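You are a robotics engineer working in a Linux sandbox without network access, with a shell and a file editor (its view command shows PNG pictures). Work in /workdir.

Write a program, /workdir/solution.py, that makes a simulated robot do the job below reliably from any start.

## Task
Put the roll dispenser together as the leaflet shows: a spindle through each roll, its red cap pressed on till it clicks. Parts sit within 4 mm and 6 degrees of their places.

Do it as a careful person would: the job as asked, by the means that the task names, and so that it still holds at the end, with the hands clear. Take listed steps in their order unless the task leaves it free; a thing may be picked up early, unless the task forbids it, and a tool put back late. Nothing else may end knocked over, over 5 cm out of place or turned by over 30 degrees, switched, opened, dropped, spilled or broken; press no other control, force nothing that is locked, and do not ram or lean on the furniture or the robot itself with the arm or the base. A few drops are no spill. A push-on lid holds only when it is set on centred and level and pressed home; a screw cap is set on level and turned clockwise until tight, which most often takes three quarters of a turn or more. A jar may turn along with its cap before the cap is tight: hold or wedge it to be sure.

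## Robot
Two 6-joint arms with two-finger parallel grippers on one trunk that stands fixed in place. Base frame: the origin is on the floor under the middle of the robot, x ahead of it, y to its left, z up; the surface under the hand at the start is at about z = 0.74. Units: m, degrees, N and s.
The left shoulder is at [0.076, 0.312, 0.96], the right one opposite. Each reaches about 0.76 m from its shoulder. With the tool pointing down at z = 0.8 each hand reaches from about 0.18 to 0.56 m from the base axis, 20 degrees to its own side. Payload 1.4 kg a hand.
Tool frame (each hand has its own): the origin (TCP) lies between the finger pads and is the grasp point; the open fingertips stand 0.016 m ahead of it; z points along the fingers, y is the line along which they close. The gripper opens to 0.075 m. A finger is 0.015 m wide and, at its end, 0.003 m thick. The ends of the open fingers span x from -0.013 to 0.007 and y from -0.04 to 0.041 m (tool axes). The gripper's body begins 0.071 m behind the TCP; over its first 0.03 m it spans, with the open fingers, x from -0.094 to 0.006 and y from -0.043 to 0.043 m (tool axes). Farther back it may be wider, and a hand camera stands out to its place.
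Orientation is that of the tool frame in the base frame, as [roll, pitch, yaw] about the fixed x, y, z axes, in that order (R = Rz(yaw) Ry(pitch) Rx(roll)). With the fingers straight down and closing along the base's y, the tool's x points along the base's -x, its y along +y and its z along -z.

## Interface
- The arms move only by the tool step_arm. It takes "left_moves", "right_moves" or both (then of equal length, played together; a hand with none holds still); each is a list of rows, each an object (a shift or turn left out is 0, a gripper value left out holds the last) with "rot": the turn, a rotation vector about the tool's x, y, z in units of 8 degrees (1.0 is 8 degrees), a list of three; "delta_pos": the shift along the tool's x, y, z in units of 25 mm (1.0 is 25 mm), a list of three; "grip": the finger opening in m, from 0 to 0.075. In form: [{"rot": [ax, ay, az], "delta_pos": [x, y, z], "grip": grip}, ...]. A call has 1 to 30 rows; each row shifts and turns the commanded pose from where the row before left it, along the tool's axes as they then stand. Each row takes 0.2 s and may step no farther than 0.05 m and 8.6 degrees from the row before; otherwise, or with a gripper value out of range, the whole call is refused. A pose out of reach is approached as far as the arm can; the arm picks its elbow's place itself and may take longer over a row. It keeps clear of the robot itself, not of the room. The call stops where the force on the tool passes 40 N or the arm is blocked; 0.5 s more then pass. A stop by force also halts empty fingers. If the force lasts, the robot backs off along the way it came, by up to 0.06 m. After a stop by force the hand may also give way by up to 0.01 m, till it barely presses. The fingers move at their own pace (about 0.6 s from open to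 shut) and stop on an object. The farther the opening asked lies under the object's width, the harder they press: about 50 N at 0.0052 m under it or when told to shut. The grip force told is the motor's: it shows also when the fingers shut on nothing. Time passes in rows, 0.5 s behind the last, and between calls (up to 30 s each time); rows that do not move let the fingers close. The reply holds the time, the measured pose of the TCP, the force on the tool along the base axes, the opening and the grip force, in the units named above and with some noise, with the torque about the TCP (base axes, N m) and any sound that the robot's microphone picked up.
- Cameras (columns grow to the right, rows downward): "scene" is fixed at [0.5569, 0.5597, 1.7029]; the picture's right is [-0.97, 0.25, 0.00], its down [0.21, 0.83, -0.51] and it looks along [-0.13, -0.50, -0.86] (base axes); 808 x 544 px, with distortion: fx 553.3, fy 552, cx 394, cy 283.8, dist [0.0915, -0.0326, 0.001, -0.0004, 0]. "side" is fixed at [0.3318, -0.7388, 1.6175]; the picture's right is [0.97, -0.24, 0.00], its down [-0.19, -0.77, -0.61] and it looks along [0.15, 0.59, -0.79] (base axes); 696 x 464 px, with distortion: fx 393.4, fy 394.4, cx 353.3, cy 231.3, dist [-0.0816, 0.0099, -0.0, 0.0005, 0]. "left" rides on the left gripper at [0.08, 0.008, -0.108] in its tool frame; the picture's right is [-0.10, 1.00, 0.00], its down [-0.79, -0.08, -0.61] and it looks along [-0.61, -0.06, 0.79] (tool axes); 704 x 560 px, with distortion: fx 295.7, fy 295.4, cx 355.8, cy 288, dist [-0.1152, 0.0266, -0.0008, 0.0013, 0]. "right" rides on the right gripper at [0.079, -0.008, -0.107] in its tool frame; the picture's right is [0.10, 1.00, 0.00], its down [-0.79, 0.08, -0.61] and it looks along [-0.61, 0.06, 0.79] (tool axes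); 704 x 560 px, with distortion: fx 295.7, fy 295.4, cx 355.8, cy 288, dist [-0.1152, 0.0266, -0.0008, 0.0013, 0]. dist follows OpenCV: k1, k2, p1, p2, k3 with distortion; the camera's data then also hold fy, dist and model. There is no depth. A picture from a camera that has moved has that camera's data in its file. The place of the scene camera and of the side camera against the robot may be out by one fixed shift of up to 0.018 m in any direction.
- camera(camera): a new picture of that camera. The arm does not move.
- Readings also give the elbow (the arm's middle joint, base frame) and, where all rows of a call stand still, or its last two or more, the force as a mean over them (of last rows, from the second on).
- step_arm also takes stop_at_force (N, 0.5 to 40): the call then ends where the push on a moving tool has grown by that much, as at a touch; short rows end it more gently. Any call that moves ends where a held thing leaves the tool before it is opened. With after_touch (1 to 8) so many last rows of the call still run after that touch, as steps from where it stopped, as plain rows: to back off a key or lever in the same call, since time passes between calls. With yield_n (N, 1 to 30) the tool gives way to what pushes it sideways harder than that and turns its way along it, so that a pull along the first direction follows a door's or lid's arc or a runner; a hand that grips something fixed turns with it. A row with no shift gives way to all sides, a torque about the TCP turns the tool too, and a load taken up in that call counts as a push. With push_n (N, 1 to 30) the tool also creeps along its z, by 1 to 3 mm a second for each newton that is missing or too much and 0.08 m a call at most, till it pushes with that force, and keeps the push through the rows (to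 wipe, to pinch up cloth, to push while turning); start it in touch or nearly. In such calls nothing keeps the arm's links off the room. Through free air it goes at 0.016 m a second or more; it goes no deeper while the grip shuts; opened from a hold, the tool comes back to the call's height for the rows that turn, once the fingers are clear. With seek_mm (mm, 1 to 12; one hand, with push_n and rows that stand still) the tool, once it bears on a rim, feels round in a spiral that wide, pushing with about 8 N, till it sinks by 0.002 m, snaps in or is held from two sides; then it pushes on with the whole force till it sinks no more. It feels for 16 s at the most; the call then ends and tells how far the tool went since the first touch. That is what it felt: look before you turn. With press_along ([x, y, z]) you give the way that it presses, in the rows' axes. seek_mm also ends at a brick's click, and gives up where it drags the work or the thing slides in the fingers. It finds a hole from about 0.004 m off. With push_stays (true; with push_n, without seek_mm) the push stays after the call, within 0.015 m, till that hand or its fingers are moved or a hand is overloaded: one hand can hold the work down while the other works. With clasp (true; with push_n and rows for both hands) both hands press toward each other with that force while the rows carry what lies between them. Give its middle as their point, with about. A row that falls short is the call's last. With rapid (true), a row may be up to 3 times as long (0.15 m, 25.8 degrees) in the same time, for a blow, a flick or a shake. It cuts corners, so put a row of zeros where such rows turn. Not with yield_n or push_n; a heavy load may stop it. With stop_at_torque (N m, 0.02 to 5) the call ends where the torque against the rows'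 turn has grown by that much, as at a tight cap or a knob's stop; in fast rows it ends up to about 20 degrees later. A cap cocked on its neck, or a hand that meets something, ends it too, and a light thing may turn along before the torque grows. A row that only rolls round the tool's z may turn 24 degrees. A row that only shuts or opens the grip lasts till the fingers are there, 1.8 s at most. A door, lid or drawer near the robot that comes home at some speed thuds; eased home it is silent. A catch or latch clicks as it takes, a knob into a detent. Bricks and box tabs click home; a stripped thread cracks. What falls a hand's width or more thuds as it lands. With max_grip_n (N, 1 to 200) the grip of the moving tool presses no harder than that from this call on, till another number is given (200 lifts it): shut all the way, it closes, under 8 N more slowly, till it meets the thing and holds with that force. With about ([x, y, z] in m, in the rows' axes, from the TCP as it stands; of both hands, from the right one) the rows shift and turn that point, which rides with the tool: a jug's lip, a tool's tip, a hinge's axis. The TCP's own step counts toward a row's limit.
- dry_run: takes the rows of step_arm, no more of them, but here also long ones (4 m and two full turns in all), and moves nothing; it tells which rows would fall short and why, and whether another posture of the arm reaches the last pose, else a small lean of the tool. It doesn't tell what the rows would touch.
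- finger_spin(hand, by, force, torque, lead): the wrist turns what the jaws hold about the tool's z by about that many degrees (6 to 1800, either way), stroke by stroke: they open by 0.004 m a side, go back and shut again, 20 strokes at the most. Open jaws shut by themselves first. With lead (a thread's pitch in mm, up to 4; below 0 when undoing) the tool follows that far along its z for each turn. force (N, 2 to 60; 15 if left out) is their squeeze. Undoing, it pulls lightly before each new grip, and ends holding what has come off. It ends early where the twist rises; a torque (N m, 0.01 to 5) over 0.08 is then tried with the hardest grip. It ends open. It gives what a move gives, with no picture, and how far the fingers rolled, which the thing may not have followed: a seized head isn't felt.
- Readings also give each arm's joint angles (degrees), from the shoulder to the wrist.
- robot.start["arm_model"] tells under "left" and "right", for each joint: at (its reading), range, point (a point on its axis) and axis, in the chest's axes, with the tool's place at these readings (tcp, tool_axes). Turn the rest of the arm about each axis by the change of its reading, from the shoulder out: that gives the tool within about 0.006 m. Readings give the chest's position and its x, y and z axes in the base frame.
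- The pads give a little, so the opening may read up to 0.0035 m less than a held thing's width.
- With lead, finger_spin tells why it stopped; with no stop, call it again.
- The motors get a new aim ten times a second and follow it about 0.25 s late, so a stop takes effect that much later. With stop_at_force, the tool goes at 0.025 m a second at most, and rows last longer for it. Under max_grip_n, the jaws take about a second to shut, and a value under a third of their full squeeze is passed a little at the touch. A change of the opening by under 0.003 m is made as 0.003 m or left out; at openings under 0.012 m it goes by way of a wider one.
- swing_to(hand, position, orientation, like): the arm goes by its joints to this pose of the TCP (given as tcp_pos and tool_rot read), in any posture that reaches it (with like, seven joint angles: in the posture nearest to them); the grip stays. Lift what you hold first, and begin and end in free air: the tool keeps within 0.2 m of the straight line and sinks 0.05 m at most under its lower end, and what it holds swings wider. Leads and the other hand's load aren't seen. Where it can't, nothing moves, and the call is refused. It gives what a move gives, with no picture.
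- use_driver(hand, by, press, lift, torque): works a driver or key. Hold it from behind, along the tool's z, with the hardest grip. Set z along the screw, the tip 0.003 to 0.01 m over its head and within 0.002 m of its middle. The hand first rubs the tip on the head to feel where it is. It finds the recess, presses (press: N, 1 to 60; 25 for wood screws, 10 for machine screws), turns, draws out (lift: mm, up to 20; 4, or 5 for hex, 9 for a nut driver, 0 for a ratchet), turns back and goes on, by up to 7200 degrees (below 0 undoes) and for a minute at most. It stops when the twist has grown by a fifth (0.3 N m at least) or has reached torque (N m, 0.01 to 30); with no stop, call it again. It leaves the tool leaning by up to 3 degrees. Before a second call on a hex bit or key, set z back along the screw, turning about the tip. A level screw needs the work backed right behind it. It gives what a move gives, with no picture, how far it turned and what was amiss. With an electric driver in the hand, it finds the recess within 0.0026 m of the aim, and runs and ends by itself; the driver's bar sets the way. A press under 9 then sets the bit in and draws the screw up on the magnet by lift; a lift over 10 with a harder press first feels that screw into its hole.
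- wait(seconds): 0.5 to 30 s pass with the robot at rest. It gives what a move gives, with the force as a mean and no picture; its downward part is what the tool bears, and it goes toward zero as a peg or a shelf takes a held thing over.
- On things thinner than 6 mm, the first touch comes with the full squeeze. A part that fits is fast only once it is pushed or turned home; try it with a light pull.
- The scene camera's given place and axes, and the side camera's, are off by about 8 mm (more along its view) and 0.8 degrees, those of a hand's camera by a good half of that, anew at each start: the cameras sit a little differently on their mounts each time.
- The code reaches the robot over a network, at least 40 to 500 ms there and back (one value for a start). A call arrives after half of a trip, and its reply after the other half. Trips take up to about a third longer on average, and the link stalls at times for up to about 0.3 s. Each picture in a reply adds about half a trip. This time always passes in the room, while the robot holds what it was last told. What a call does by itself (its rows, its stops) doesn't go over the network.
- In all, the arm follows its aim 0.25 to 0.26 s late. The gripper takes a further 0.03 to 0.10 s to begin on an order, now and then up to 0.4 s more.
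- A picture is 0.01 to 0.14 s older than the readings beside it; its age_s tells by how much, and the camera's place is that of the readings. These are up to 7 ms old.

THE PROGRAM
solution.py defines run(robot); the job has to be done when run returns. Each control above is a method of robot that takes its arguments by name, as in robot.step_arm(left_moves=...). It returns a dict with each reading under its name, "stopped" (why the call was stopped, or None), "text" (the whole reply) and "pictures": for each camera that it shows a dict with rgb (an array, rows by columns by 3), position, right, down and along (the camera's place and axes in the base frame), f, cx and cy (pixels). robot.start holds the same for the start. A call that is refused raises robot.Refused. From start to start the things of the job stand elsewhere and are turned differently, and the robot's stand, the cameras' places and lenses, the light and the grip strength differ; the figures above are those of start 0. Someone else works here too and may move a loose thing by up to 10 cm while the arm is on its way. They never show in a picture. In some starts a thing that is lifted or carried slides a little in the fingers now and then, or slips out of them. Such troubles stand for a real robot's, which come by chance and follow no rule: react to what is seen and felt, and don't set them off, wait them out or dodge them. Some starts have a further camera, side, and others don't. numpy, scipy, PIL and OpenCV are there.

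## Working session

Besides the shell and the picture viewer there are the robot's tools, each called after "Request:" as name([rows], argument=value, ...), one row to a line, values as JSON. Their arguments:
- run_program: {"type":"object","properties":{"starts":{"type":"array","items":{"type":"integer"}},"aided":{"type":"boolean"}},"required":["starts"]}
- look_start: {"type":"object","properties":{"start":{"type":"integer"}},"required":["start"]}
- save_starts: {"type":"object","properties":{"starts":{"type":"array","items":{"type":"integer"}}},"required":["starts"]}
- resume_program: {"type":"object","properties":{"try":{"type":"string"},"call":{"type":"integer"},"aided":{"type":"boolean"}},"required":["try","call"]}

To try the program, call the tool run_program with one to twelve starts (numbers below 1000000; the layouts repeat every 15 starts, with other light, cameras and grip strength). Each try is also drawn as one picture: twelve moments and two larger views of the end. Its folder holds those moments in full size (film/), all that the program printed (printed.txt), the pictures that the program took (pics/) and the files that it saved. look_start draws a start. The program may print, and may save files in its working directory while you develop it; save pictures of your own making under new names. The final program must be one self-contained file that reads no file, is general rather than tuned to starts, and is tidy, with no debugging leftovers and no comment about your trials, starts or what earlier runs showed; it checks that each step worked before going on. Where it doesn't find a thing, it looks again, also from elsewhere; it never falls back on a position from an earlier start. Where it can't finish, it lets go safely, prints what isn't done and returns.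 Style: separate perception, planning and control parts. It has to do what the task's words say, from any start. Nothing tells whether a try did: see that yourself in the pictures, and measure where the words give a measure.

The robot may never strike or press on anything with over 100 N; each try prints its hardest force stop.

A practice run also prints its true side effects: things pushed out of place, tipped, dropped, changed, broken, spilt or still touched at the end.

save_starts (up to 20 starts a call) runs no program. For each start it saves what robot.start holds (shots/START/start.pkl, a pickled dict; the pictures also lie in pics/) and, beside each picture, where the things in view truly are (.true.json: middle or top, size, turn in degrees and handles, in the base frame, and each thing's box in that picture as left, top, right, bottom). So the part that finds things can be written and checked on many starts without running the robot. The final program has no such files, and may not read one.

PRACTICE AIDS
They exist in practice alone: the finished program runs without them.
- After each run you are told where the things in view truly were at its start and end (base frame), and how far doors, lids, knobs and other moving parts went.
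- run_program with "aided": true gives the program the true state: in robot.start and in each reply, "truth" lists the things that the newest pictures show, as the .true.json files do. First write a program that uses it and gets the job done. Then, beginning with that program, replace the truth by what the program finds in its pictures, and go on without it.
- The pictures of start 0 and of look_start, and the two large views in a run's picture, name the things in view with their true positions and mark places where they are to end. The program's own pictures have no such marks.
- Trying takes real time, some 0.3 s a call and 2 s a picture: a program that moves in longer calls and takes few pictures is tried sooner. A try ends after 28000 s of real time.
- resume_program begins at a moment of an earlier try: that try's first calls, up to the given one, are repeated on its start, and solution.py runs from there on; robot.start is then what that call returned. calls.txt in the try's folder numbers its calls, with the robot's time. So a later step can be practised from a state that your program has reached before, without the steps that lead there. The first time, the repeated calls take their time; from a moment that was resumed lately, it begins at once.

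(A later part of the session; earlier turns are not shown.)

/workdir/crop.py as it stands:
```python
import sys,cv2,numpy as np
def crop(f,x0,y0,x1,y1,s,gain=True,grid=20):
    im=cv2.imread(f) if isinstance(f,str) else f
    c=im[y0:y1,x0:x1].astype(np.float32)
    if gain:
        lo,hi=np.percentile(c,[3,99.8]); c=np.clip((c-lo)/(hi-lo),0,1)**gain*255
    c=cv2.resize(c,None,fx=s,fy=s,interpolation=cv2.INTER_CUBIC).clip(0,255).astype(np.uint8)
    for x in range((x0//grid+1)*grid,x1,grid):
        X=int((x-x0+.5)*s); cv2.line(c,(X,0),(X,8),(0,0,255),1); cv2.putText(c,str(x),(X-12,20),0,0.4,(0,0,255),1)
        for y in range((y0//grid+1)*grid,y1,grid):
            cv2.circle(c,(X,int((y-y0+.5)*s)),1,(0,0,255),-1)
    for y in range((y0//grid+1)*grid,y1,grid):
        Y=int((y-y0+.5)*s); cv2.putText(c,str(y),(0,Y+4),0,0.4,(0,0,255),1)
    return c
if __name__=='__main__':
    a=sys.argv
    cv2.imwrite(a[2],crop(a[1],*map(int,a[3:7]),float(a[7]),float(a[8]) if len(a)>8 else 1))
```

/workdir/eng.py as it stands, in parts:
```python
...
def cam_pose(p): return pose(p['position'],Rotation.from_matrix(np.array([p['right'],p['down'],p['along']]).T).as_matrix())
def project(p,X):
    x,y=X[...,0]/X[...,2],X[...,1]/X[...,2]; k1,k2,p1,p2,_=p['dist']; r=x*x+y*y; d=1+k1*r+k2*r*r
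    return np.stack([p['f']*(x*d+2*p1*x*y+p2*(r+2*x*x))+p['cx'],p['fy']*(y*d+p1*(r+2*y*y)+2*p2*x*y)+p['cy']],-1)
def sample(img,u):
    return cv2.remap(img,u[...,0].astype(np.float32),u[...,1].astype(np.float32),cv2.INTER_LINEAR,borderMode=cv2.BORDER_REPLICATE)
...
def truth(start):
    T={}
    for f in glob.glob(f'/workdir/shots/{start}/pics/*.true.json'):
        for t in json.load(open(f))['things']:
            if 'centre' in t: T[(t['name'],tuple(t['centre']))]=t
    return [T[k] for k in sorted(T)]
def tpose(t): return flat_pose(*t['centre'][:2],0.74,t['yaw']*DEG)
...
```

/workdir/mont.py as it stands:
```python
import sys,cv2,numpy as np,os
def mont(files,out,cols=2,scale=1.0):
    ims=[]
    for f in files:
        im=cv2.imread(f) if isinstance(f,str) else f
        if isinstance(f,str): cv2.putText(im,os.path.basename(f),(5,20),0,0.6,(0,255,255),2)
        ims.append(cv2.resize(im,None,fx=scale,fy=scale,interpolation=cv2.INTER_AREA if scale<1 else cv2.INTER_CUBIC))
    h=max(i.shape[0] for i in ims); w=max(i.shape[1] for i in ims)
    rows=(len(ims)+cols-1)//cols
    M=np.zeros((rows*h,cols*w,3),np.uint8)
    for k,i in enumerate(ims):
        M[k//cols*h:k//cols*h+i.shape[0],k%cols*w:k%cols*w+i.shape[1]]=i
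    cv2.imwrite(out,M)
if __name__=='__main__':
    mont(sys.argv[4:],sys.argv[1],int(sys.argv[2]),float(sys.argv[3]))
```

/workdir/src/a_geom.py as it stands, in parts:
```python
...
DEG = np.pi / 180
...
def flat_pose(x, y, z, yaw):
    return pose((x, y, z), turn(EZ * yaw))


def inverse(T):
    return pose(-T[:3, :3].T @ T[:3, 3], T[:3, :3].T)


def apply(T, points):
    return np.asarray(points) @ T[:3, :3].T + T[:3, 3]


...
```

```bash
cd /workdir; python3 mont.py v/a.png 3 0.8 runs/003_start4/pics/{003,007,009,011,014,016,019,021,023}_right.png; python3 mont.py v/b.png 3 0.8 runs/003_start4/pics/{026,028,031,033,035,038,040}_right.png runs/003_start4/pics/{045,049}_left.png; cat runs/003_start4/printed.txt | head -60
```

```text
/workdir/runs/003_start4 ['.link', 'solution.py', 'printed.txt', 'pics'] 3.13.15 (main, Aug  5 2026, 12:25:43) [GCC 15.3.0] 2
['Refused', 'start']
[{'name': 'dispenser frame', 'centre': [0.493, -0.258, 0.769], 'size': [0.226, 0.208, 0.058], 'yaw': -93.0, 'tilt': 0, 'foot_top_z': [0.74, 0.798]}, {'name': 'baking paper refill', 'centre': [0.507, -0.023, 0.762], 'size': [0.2, 0.044, 0.044], 'yaw': -89.0, 'tilt': 0, 'foot_top_z': [0.74, 0.784]}, {'name': 'cling film refill', 'centre': [0.711, 0.067, 0.762], 'size': [0.2, 0.044, 0.044], 'yaw': -25.0, 'tilt': 0, 'foot_top_z': [0.74, 0.784]}, {'name': 'food bag refill', 'centre': [0.256, -0.202, 0.762], 'size': [0.2, 0.044, 0.044], 'yaw': -96.0, 'tilt': 0, 'foot_top_z': [0.74, 0.784]}, {'name': 'spindle', 'centre': [0.441, -0.524, 0.761], 'size': [0.028, 0.028, 0.266], 'yaw': -4.0, 'tilt': 90, 'foot_top_z': [0.746, 0.776]}, {'name': 'spindle', 'centre': [0.501, -0.528, 0.761], 'size': [0.028, 0.028, 0.266], 'yaw': -4.0, 'tilt': 90, 'foot_top_z': [0.746, 0.776]}, {'name': 'spindle', 'centre':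 [0.561, -0.532, 0.761], 'size': [0.028, 0.028, 0.266], 'yaw': -4.0, 'tilt': 90, 'foot_top_z': [0.746, 0.776]}, {'name': 'guide bar', 'centre': [0.291, -0.575, 0.751], 'size': [0.22, 0.02, 0.022], 'yaw': -58.0, 'tilt': 0, 'foot_top_z': [0.74, 0.762]}, {'name': 'end cap', 'centre': [0.324, 0.133, 0.754], 'size': [0.028, 0.028, 0.024], 'yaw': 26.0, 'tilt': 90, 'foot_top_z': [0.738, 0.77]}, {'name': 'end cap', 'centre': [0.359, 0.228, 0.754], 'size': [0.028, 0.028, 0.024], 'yaw': 25.0, 'tilt': 90, 'foot_top_z': [0.738, 0.77]}, {'name': 'end cap', 'centre': [0.458, 0.16, 0.754], 'size': [0.028, 0.028, 0.024], 'yaw': 2.0, 'tilt': 90, 'foot_top_z': [0.738, 0.77]}, {'name': 'spindle rest', 'centre': [0.501, -0.517, 0.752], 'size': [0.2, 0.16, 0.024], 'yaw': -94.0, 'tilt': 0, 'foot_top_z': [0.74, 0.764]}, {'name': 'leaflet', 'centre': [0.724, -0.283, 0.873], 'size': [0.42, 0.193, 0.265], 'yaw': -88.0, 'tilt': 0, 'foot_top_z': [0.74, 1.005]}]
go left [0.3  0.25 0.98] err [ 3.9  1.  -1.2] [ 0.3 -0.4  0.1] 2.5 [] 4.857429504394531
time: 2.5
left_tcp_pos: [0.3039, 0.251, 0.9788]
left_tool_rot: [179.7, 0.4, -179.9]
left_wrist_force: [2.1, -1.1, 0.0]
left_ft_torque: [0.02, -0.03, 0.0]
left_width: 0.0751
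left_finger_force: 0.1
left_joint angles: [9.9, 4.0, 0.0, 100.7, 75.0, 90.4, 10.0]
left_elbow: [0.098, 0.2929, 1.2228]
right_tcp_pos: [0.2903, -0.2678, 0.9629]
right_tool_rot: [179.7, 0.1, -179.9]
right_wrist_force: [-1.1, -0.7, 0.6]
right_ft_torque: [0.0, -0.01, -0.02]
right_width: 0.0751
right_finger_force: 0.1
right_joint angles: [6.6, 0.9, 0.0, 107.5, 71.4, 89.8, 6.4]
right_elbow: [0.0842, -0.297, 1.2242]
left joints allow a turn about the tool's z of: [130.0, -110.0]
chest position: [-0.0, -0.0002, 0.9601]
chest axes: [[1.0, 0.0, 0.0], [0.0, 1.0, 0.0], [0.0, 0.0, 1.0]]
['stopped', 'text', 'time', 'left_tcp_pos', 'left_tool_rot', 'left_wrist_force', 'left_ft_torque', 'left_width', 'left_finger_force', 'left_joint angles', 'left_elbow', 'right_tcp_pos', 'right_tool_rot', 'right_wrist_force', 'right_ft_torque', 'right_width', 'right_finger_force', 'right_joint angles', 'right_elbow', "left joints allow a turn about the tool's z of", 'chest position', 'chest axes', 'truth', 'pictures']
go right [ 0.45 -0.27  0.93] err [0.8 0.5 0.9] [ 0.2 -0.4 -0.1] 4.3 [] 3.317612648010254
cam None ['stopped', 'text', 'taken', 'truth', 'pictures'] 2.8820111751556396
taken
{'stopped': None, 'text': 'right hand would fall short: row 2, 3, 4, 5, 6, 7, 8, 9, 10 (row 2: joint 4 at its end (1 is at the shoulder); short by 0.017 m and 0.0 degrees; no clear posture reaches the last pose from here)', 'right hand would fall short': 'row 2, 3, 4, 5, 6, 7, 8, 9, 10 (row 2: joint 4 at its end (1 is at the shoulder); short by 0.017 m and 0.0 degrees; no clear posture reaches the last pose from here)', 'truth': [{'name': 'dispenser frame', 'centre': [0.493, -0.258, 0.769], 'size': [0.226, 0.208, 0.058], 'yaw': -93.0, 'tilt': 0, 'foot_top_z': [0.74, 0.798]}, {'name': 'baking paper refill', 'centre': [0.507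, -0.023, 0.762], 'size': [0.2, 0.044, 0.044], 'yaw': -89.0, 'tilt': 0, 'foot_top_z': [0.74, 0.784]}, {'name': 'cling film refill', 'centre': [0.711, 0.067, 0.762], 'size': [0.2, 0.044, 0.044], 'yaw': -25.0, 'tilt': 0, 'foot_top_z': [0.74, 0.784]}, {'name': 'food bag refill', 'centre': [0.256, -0.202, 0.762], 'size': [0.2, 0.044, 0.044], 'yaw': -96.0, 'tilt': 0, 'foot_top_z': [0.74, 0.784]}, {'name': 'spindle', 'centre': [0.441, -0.524, 0.761], 'size': [0.028, 0.028, 0.266], 'yaw': -4.0, 'tilt': 90, 'foot_top_z': [0.746, 0.776]}, {'name': 'spindle', 'centre': [0.501, -0.528, 0.761], 'size': [0.028, 0.028, 0.266], 'yaw': -4.0, 'tilt': 90, 'foot_top_z': [0.746, 0.776]}, {'name': 'spindle', 'centre': [0.561, -0.532, 0.761], 'size': [0.028, 0.028, 0.266], 'yaw': -4.0, 'tilt': 90, 'foot_top_z': [0.746, 0.776]}, {'name': 'guide bar', 'centre': [0.291, -0.575, 0.751], 'size': [0.22, 0.02, 0.022], 'yaw': -58.0, 'tilt': 0, 'foot_top_z': [0.74, 0.762]}, {'name': 'end cap', 'centre': [0.324, 0.133, 0.754], 'size': [0.028, 0.028, 0.024], 'yaw': 26.0, 'tilt': 90, 'foot_top_z': [0.738, 0.77]}, {'name': 'end cap', 'centre': [0.359, 0.228, 0.754], 'size': [0.028, 0.028, 0.024], 'yaw': 25.0, 'tilt': 90, 'foot_top_z': [0.738, 0.77]}, {'name': 'end cap', 'centre': [0.458, 0.16, 0.754], 'size': [0.028, 0.028, 0.024], 'yaw': 2.0, 'tilt': 90, 'foot_top_z': [0.738, 0.77]}, {'name': 'leaflet', 'centre': [0.724, -0.283, 0.873], 'size': [0.42, 0.193, 0.265], 'yaw': -88.0, 'tilt': 0, 'foot_top_z': [0.74, 1.005]}, {'name': 'spindle rest', 'centre': [0.501, -0.517, 0.752], 'size': [0.2, 0.16, 0.024], 'yaw': -94.0, 'tilt': 0, 'foot_top_z': [0.74, 0.764]}, {'name': 'red label screen', 'centre': [0.407, 0.525, 0.746], 'size': [0.052, 0.044, 0.012], 'yaw': -85.0, 'tilt': 0, 'foot_top_z': [0.74, 0.752]},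 {'name': 'yellow label screen', 'centre': [0.492, 0.547, 0.746], 'size': [0.076, 0.044, 0.012], 'yaw': -93.0, 'tilt': 0, 'foot_top_z': [0.74, 0.752]}], 'pictures': {}}
go right [ 0.5  -0.27  0.86] err [-1.  -0.9  1.2] [ 0.2 -0.  -0.1] 5.7 [] 2.5848450660705566
cam None ['stopped', 'text', 'taken', 'truth', 'pictures'] 3.569138288497925
go right [ 0.52 -0.27  0.86] err [-16.3  -1.2   0.2] [ -0.1 -14.8  -0.3] 6.8 [] 2.2633886337280273
cam None ['stopped', 'text', 'taken', 'truth', 'pictures'] 2.511152982711792
go right [ 0.5  -0.27  0.86] err [-17.   -0.1  -6.8] [ -0.2 -14.2  -0.2] 10.4 [] 7.572396516799927
cam None ['stopped', 'text', 'taken', 'truth', 'pictures'] 2.652430295944214
go right [ 0.5  -0.2   0.84] err [-10.6   1.8  -4. ] [  0.3 -14.7   0.3] 11.7 [] 2.7522623538970947
cam None ['stopped', 'text', 'taken', 'truth', 'pictures'] 3.7303364276885986
go right [ 0.5  -0.27  0.86] err [-15.9  -0.4  -7.3] [ -0.1 -14.3   0.3] 15.1 [] 7.701721668243408
cam None ['stopped', 'text', 'taken', 'truth', 'pictures'] 2.745727062225342
go right [ 0.5  -0.27  0.86] err [-16.4   0.6  -7. ] [ -0.1 -14.    0.3] 18.4 [] 7.429056644439697
cam None ['stopped', 'text', 'taken', 'truth', 'pictures'] 3.5664639472961426
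go right [ 0.5  -0.34  0.84] err [-10.9   0.2  -3.8] [ -0.2 -14.   -0.3] 19.8 [] 2.9755990505218506
cam None ['stopped', 'text', 'taken', 'truth', 'pictures'] 2.712932825088501
go right [ 0.5  -0.5   0.85] err [-12.1  -2.1  -4.6] [ -0.4 -14.4  -0.1] 21.7 [] 4.234862327575684
cam None ['stopped', 'text', 'taken', 'truth', 'pictures'] 2.6985387802124023
go right [ 0.5  -0.53  0.84] err [-11.8   0.5  -6.7] [  0.3 -14.4  -0.2] 25.0 [] 6.246152877807617
cam None ['stopped', 'text', 'taken', 'truth', 'pictures'] 3.5417537689208984
go right [ 0.3   -0.575  0.82 ] err [  1.    0.3 -54.9] [ -0.  -14.4  -0.1] 27.2 [] 5.694488286972046
cam None ['stopped', 'text', 'taken', 'truth', 'pictures'] 2.612952709197998
go right [ 0.3  -0.25  0.85] err [ -7.3   0.7 -55.3] [  0.4 -14.8   0.3] 30.1 [] 6.638282060623169
cam None ['stopped', 'text', 'taken', 'truth', 'pictures'] 3.442079782485962
go right [ 0.45 -0.28  0.96] err [-38.4  -0.4 -21.4] [ -0.2 -14.8  -0.1] 32.2 [] 4.457403659820557
cam None ['stopped', 'text', 'taken', 'truth', 'pictures'] 2.6458423137664795
go right [ 0.58 -0.28  0.96] err [-45.8   0.5  10.4] [  0.3 -14.    0.1] 33.9 [] 3.7383151054382324
cam None ['stopped', 'text', 'taken', 'truth', 'pictures'] 2.572911262512207
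go right [ 0.55 -0.38  0.92] err [-31.4   0.4   3.6] [ -0.  -14.8  -0.2] 35.7 [] 3.4665334224700928
cam None ['stopped', 'text', 'taken', 'truth', 'pictures'] 3.558279275894165
go right [ 0.55 -0.18  0.92] err [-33.2   0.2   4. ] [  0.6 -14.9   0.4] 37.8 [] 4.309134483337402
cam None ['stopped', 'text', 'taken', 'truth', 'pictures'] 2.502706289291382
go left [0.33 0.13 0.82] err [-2.9 -0.3  0.1] [ 0.   0.1 -0.3] 40.0 [] 4.785696268081665
```

View /workdir/v/a.png

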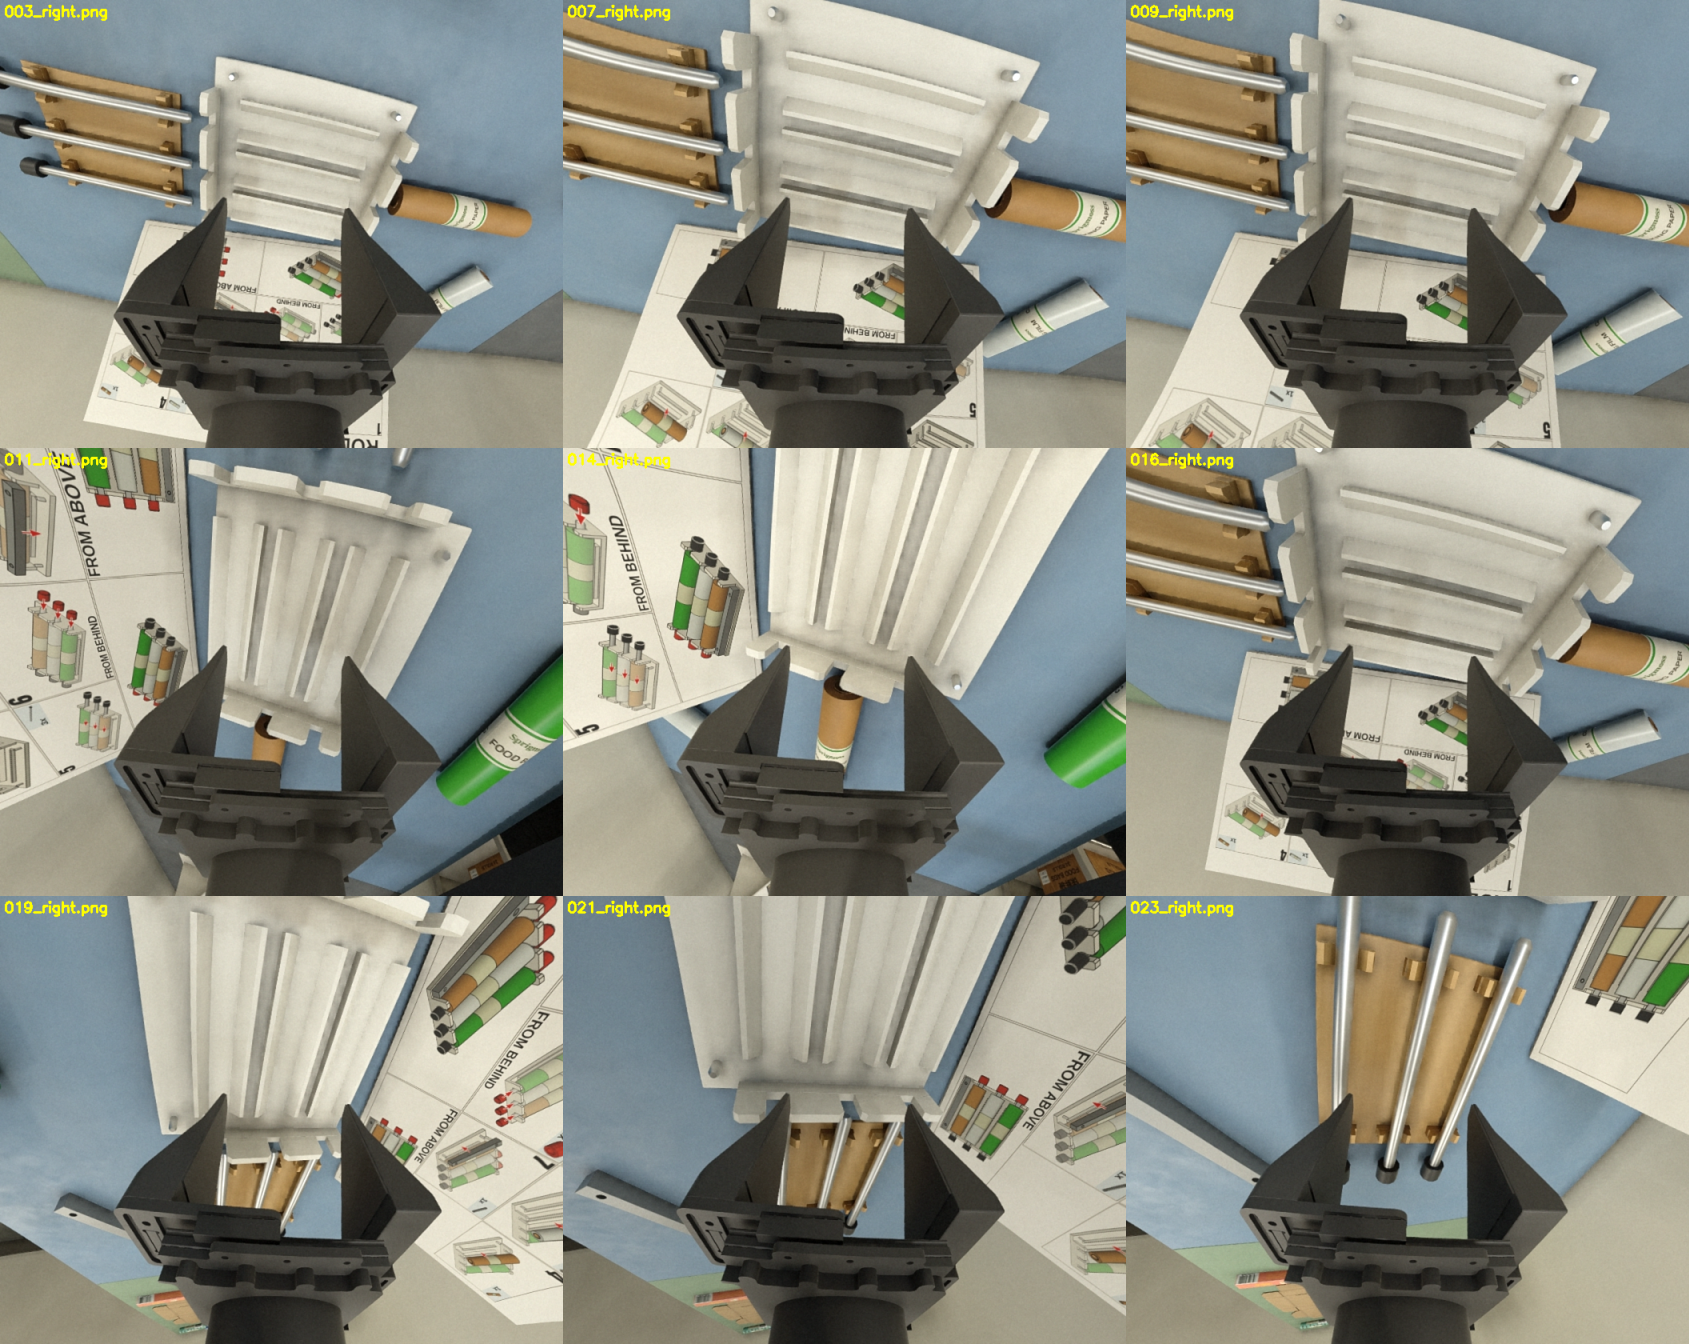

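View /workdir/v/b.png

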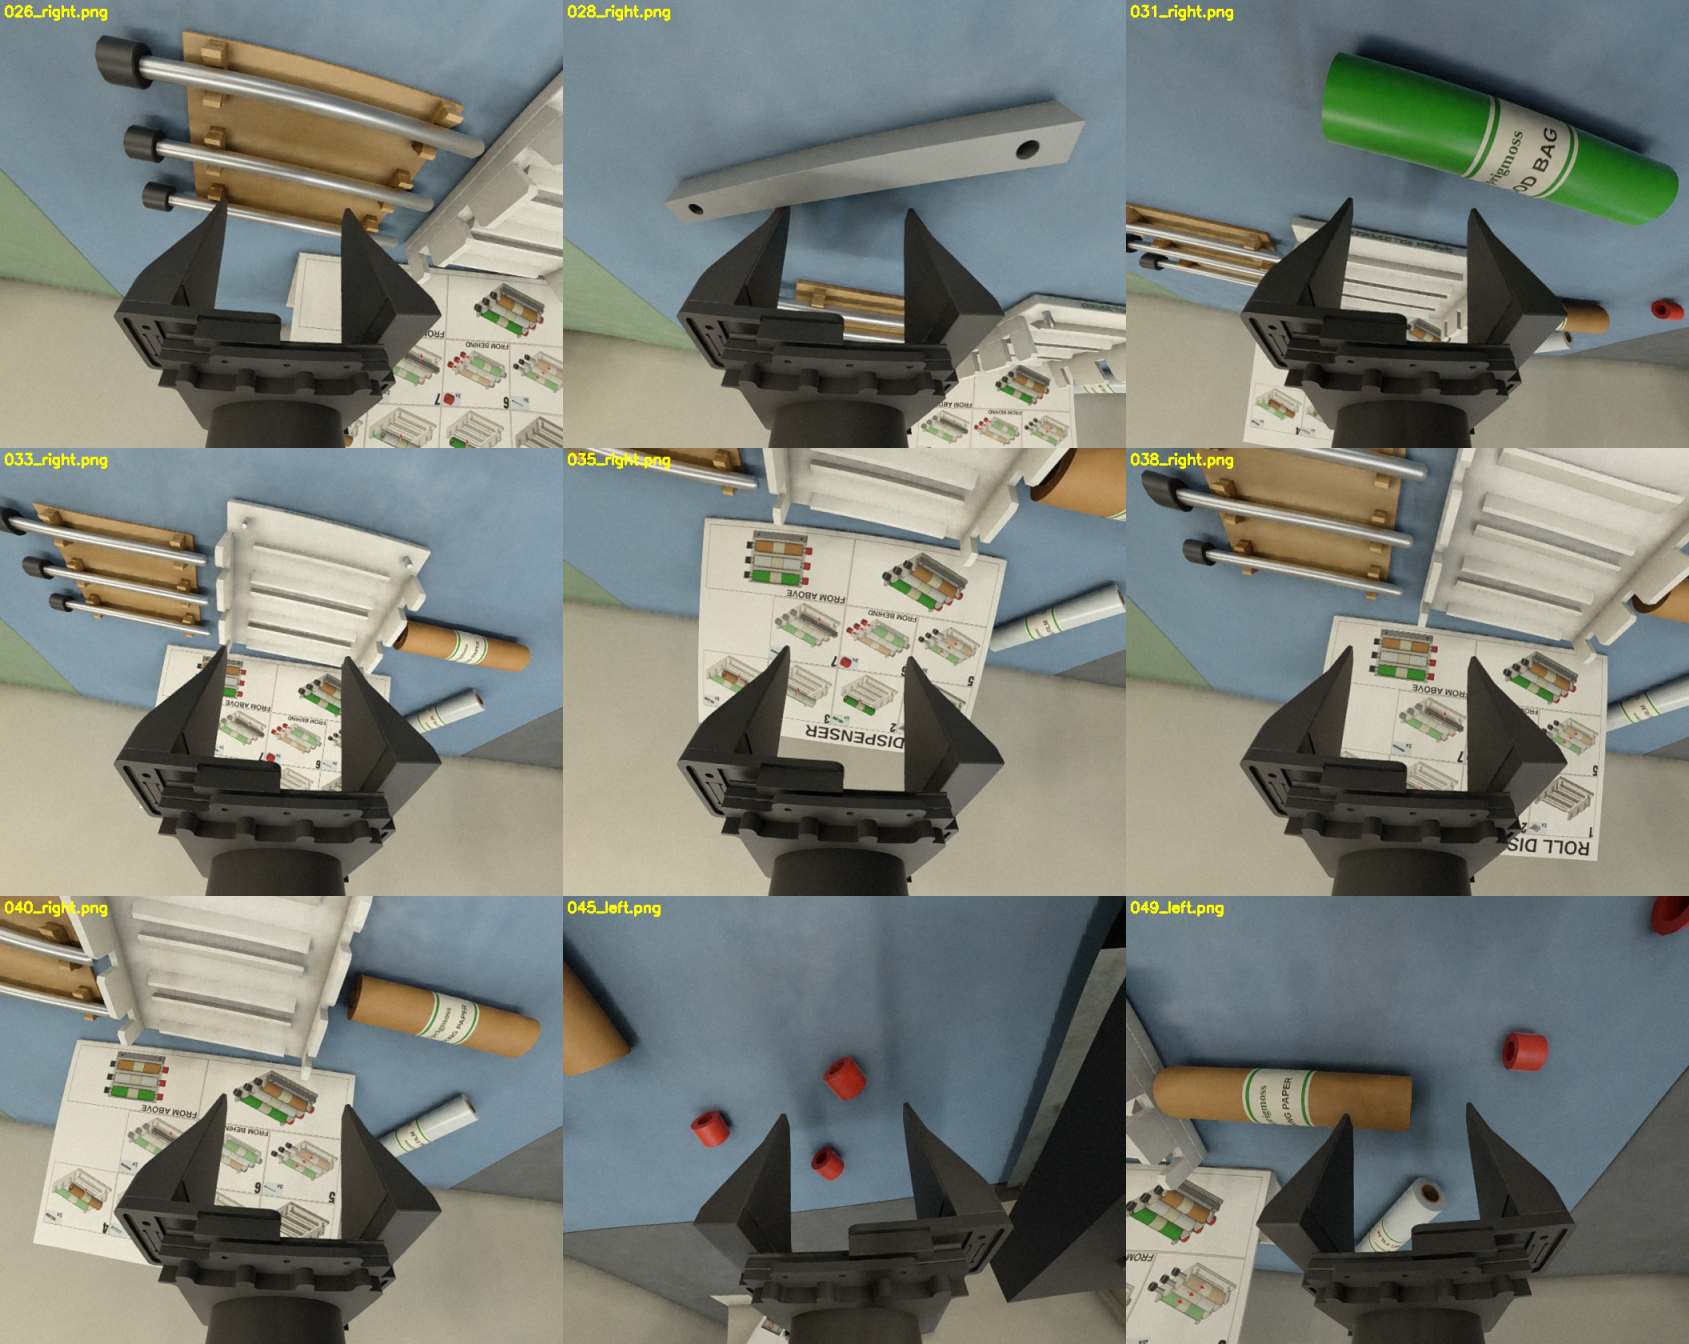

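```bash
cd /workdir; cat > t1.py <<'E'
exec(open('eng.py').read())
from mont import mont
ims=[]
for s in range(15):
    st=pickle.load(open(f'shots/{s}/start.pkl','rb')); t=[t for t in truth(s) if t['name']=='leaflet']; t=min(t,key=lambda t:abs(t['centre'][1]))
    L=tpose(t); print(s,t['centre'],t['size'],t['yaw'])
    p=st['pictures']['side']
    u,v=np.meshgrid(np.linspace(-.22,.22,440),np.linspace(1.05,-.05,330))
    X=np.stack([u,-.0965+v*.133,v*.265],-1)
    U=project(p,apply(inverse(cam_pose(p))@L,X)); ims.append(sample(p['rgb'][:,:,::-1].copy(),U))
mont(ims,'v/a.png',4,1)
E
python3 t1.py; ls runs/004_start2/pics/*.png | tail -5
```

```text
runs/004_start2/pics/170_left.png
runs/004_start2/pics/174_left.png
runs/004_start2/pics/179_left.png
runs/004_start2/pics/181_left.png
runs/004_start2/pics/183_left.pngTraceback (most recent call last):
  File "/workdir/t1.py", line 5, in <module>
    st=pickle.load(open(f'shots/{s}/start.pkl','rb')); t=[t for t in truth(s) if t['name']=='leaflet']; t=min(t,key=lambda t:abs(t['centre'][1]))
                                                                                                          ~~~^^^^^^^^^^^^^^^^^^^^^^^^^^^^^^^^^^^^
ValueError: min() iterable argument is empty
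```

View /workdir/v/a.png

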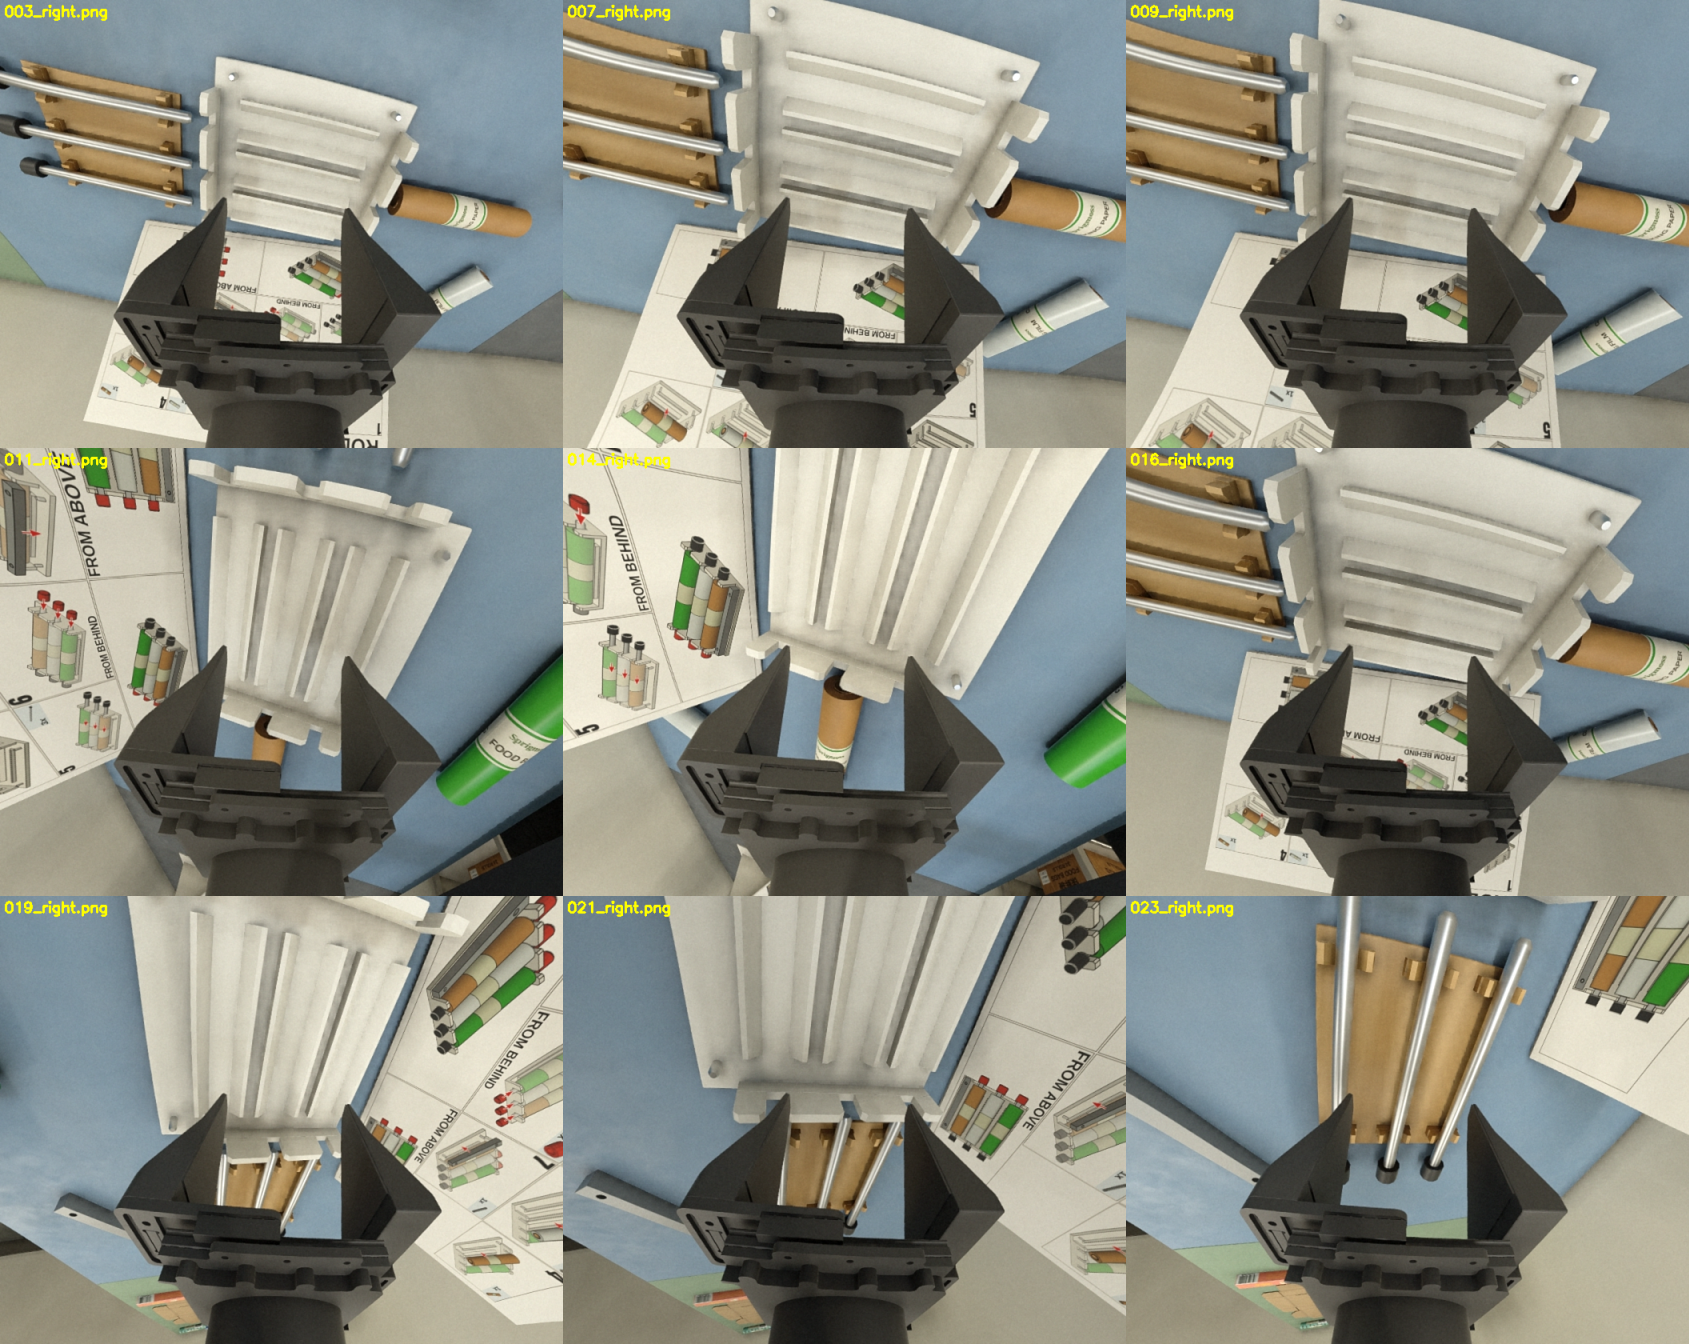

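```bash
cd /workdir; cat > t1.py <<'E'
exec(open('eng.py').read())
from mont import mont
ims=[]
for s in range(15):
    st=pickle.load(open(f'shots/{s}/start.pkl','rb')); TT=truth(s); t=[t for t in TT if 'leaflet' in t['name']]
    print(s,sorted(set(t['name'] for t in TT)-{'end cap','spindle','guide bar','spindle rest','dispenser frame','cling film refill','food bag refill','baking paper refill'}),[(x['centre'],x['size'],x['yaw']) for x in t])
    if not t: 
        f=[t for t in TT if t['name']=='dispenser frame'][0]; L=flat_pose(.76,f['centre'][1],.74,-90*DEG)
    else: L=tpose(min(t,key=lambda t:abs(t['centre'][1])))
    p=st['pictures']['side']
    u,v=np.meshgrid(np.linspace(-.22,.22,440),np.linspace(1.05,-.05,330))
    X=np.stack([u,-.0965+v*.133,v*.265],-1)
    U=project(p,apply(inverse(cam_pose(p))@L,X)); ims.append(sample(p['rgb'][:,:,::-1].copy(),U))
mont(ims,'v/a.png',4,1)
E
python3 t1.py
```

```text
0 [] []
1 [] []
2 [] []
3 ['foil sample', 'paper sample'] []
4 ['leaflet'] [([0.724, -0.283, 0.873], [0.42, 0.193, 0.265], -88.0)]
5 ['red label screen', 'yellow label screen'] []
6 ['foil sample', 'paper sample', 'sample box inner wall'] []
7 [] []
8 [] []
9 ['foil sample', 'paper sample'] []
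10 [] []
11 ['red label screen', 'yellow label screen'] []
12 ['foil sample'] []
13 [] []
14 ['red label screen', 'yellow label screen'] []
```

View /workdir/v/a.png

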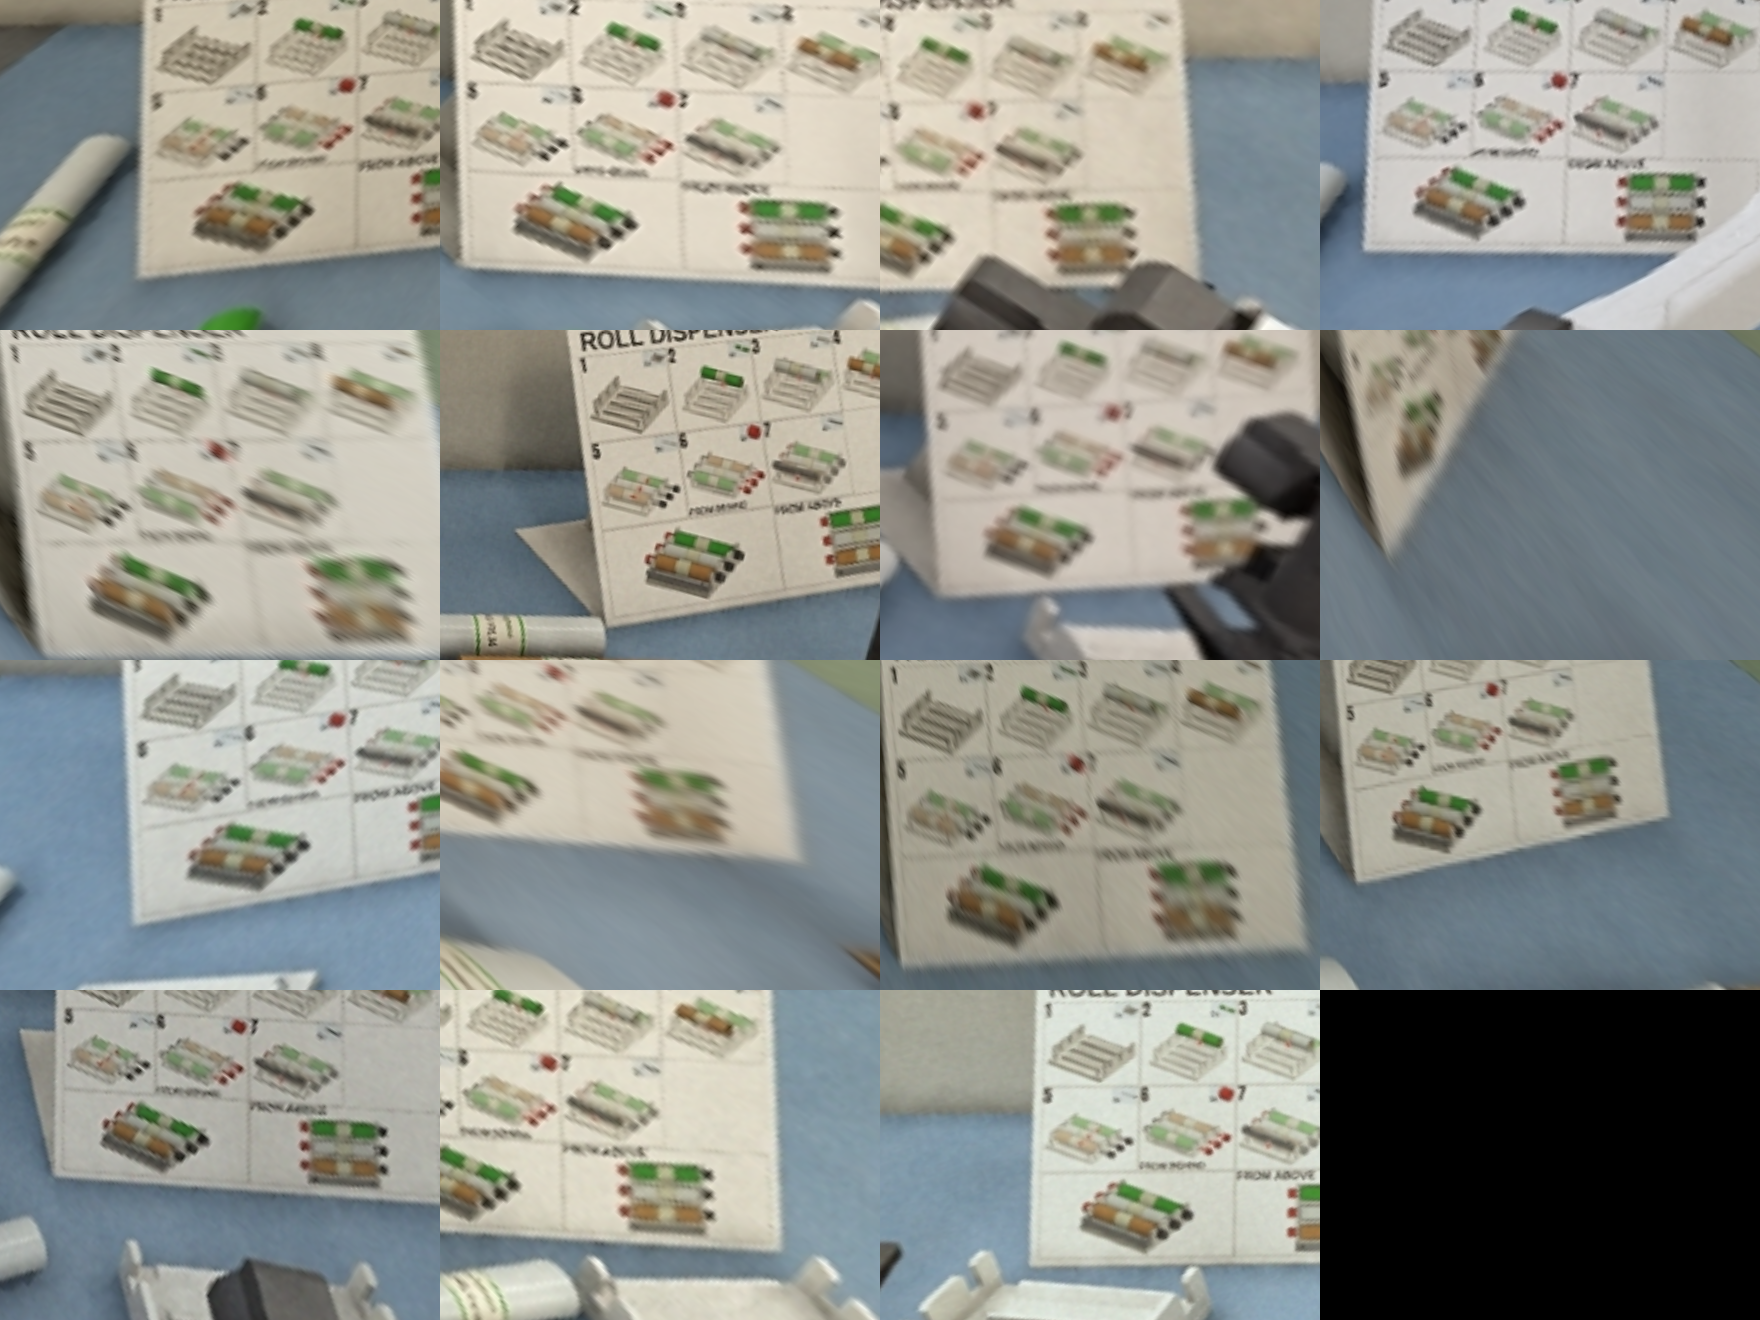

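```bash
cd /workdir; cat > t1.py <<'E'
exec(open('eng.py').read())
from mont import mont
from crop import crop
log=pickle.load(open('runs/004_start2/log.pkl','rb'))[1:]
for i,(h,r,p,tag) in enumerate(log): print(i,h,tag,r[h+'_width'],end=' | ')
ims=[]
for i in (0,2,5,3):
    h,r,p,tag=log[i]; im=np.clip((p['rgb'][:,:,::-1]/110.),0,1)**.8*255
    ims.append(crop(im.astype(np.uint8),130,210,580,520,2,0))
mont(ims,'v/a.png',2,1)
ims=[]
for i in (-2,-1):
    h,r,p,tag=log[i]; im=np.clip((p['rgb'][:,:,::-1]/130.),0,1)**.8*255
    ims.append(crop(im.astype(np.uint8),130,160,580,560,2,0))
mont(ims,'v/b.png',2,1)
E
python3 t1.py
```

```text
0 right rand 0.0751 | 1 right rand 0.0599 | 2 right rand 0.0451 | 3 right rand 0.03 | 4 right rand 0.0152 | 5 right rand 0.0 | 6 right rand 0.0751 | 7 right rand 0.0751 | 8 right rand 0.0599 | 9 right rand 0.0451 | 10 right rand 0.03 | 11 right rand 0.0152 | 12 right rand 0.0 | 13 right rand 0.0751 | 14 right ref 0.0751 | 15 right back 0.0751 | 16 right back 0.0751 | 17 right back 0.0751 | 18 right back 0.0751 | 19 right back 0.0751 | 20 right back 0.0751 | 21 left rand 0.0751 | 22 left rand 0.0599 | 23 left rand 0.0451 | 24 left rand 0.03 | 25 left rand 0.0152 | 26 left rand 0.0 | 27 left rand 0.0747 | 28 left rand 0.0747 | 29 left rand 0.0599 | 30 left rand 0.0448 | 31 left rand 0.03 | 32 left rand 0.0148 | 33 left rand 0.0 | 34 left rand 0.0751 | 35 left ref 0.0751 | 36 left back 0.0751 | 37 left back 0.0751 | 38 left back 0.0751 | 39 left back 0.0751 | 40 left back 0.0751 | 41 left back 0.0751 | 42 left see 0.0751 | 43 left see 0.0751 | 44 left see 0.0751 | 
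```

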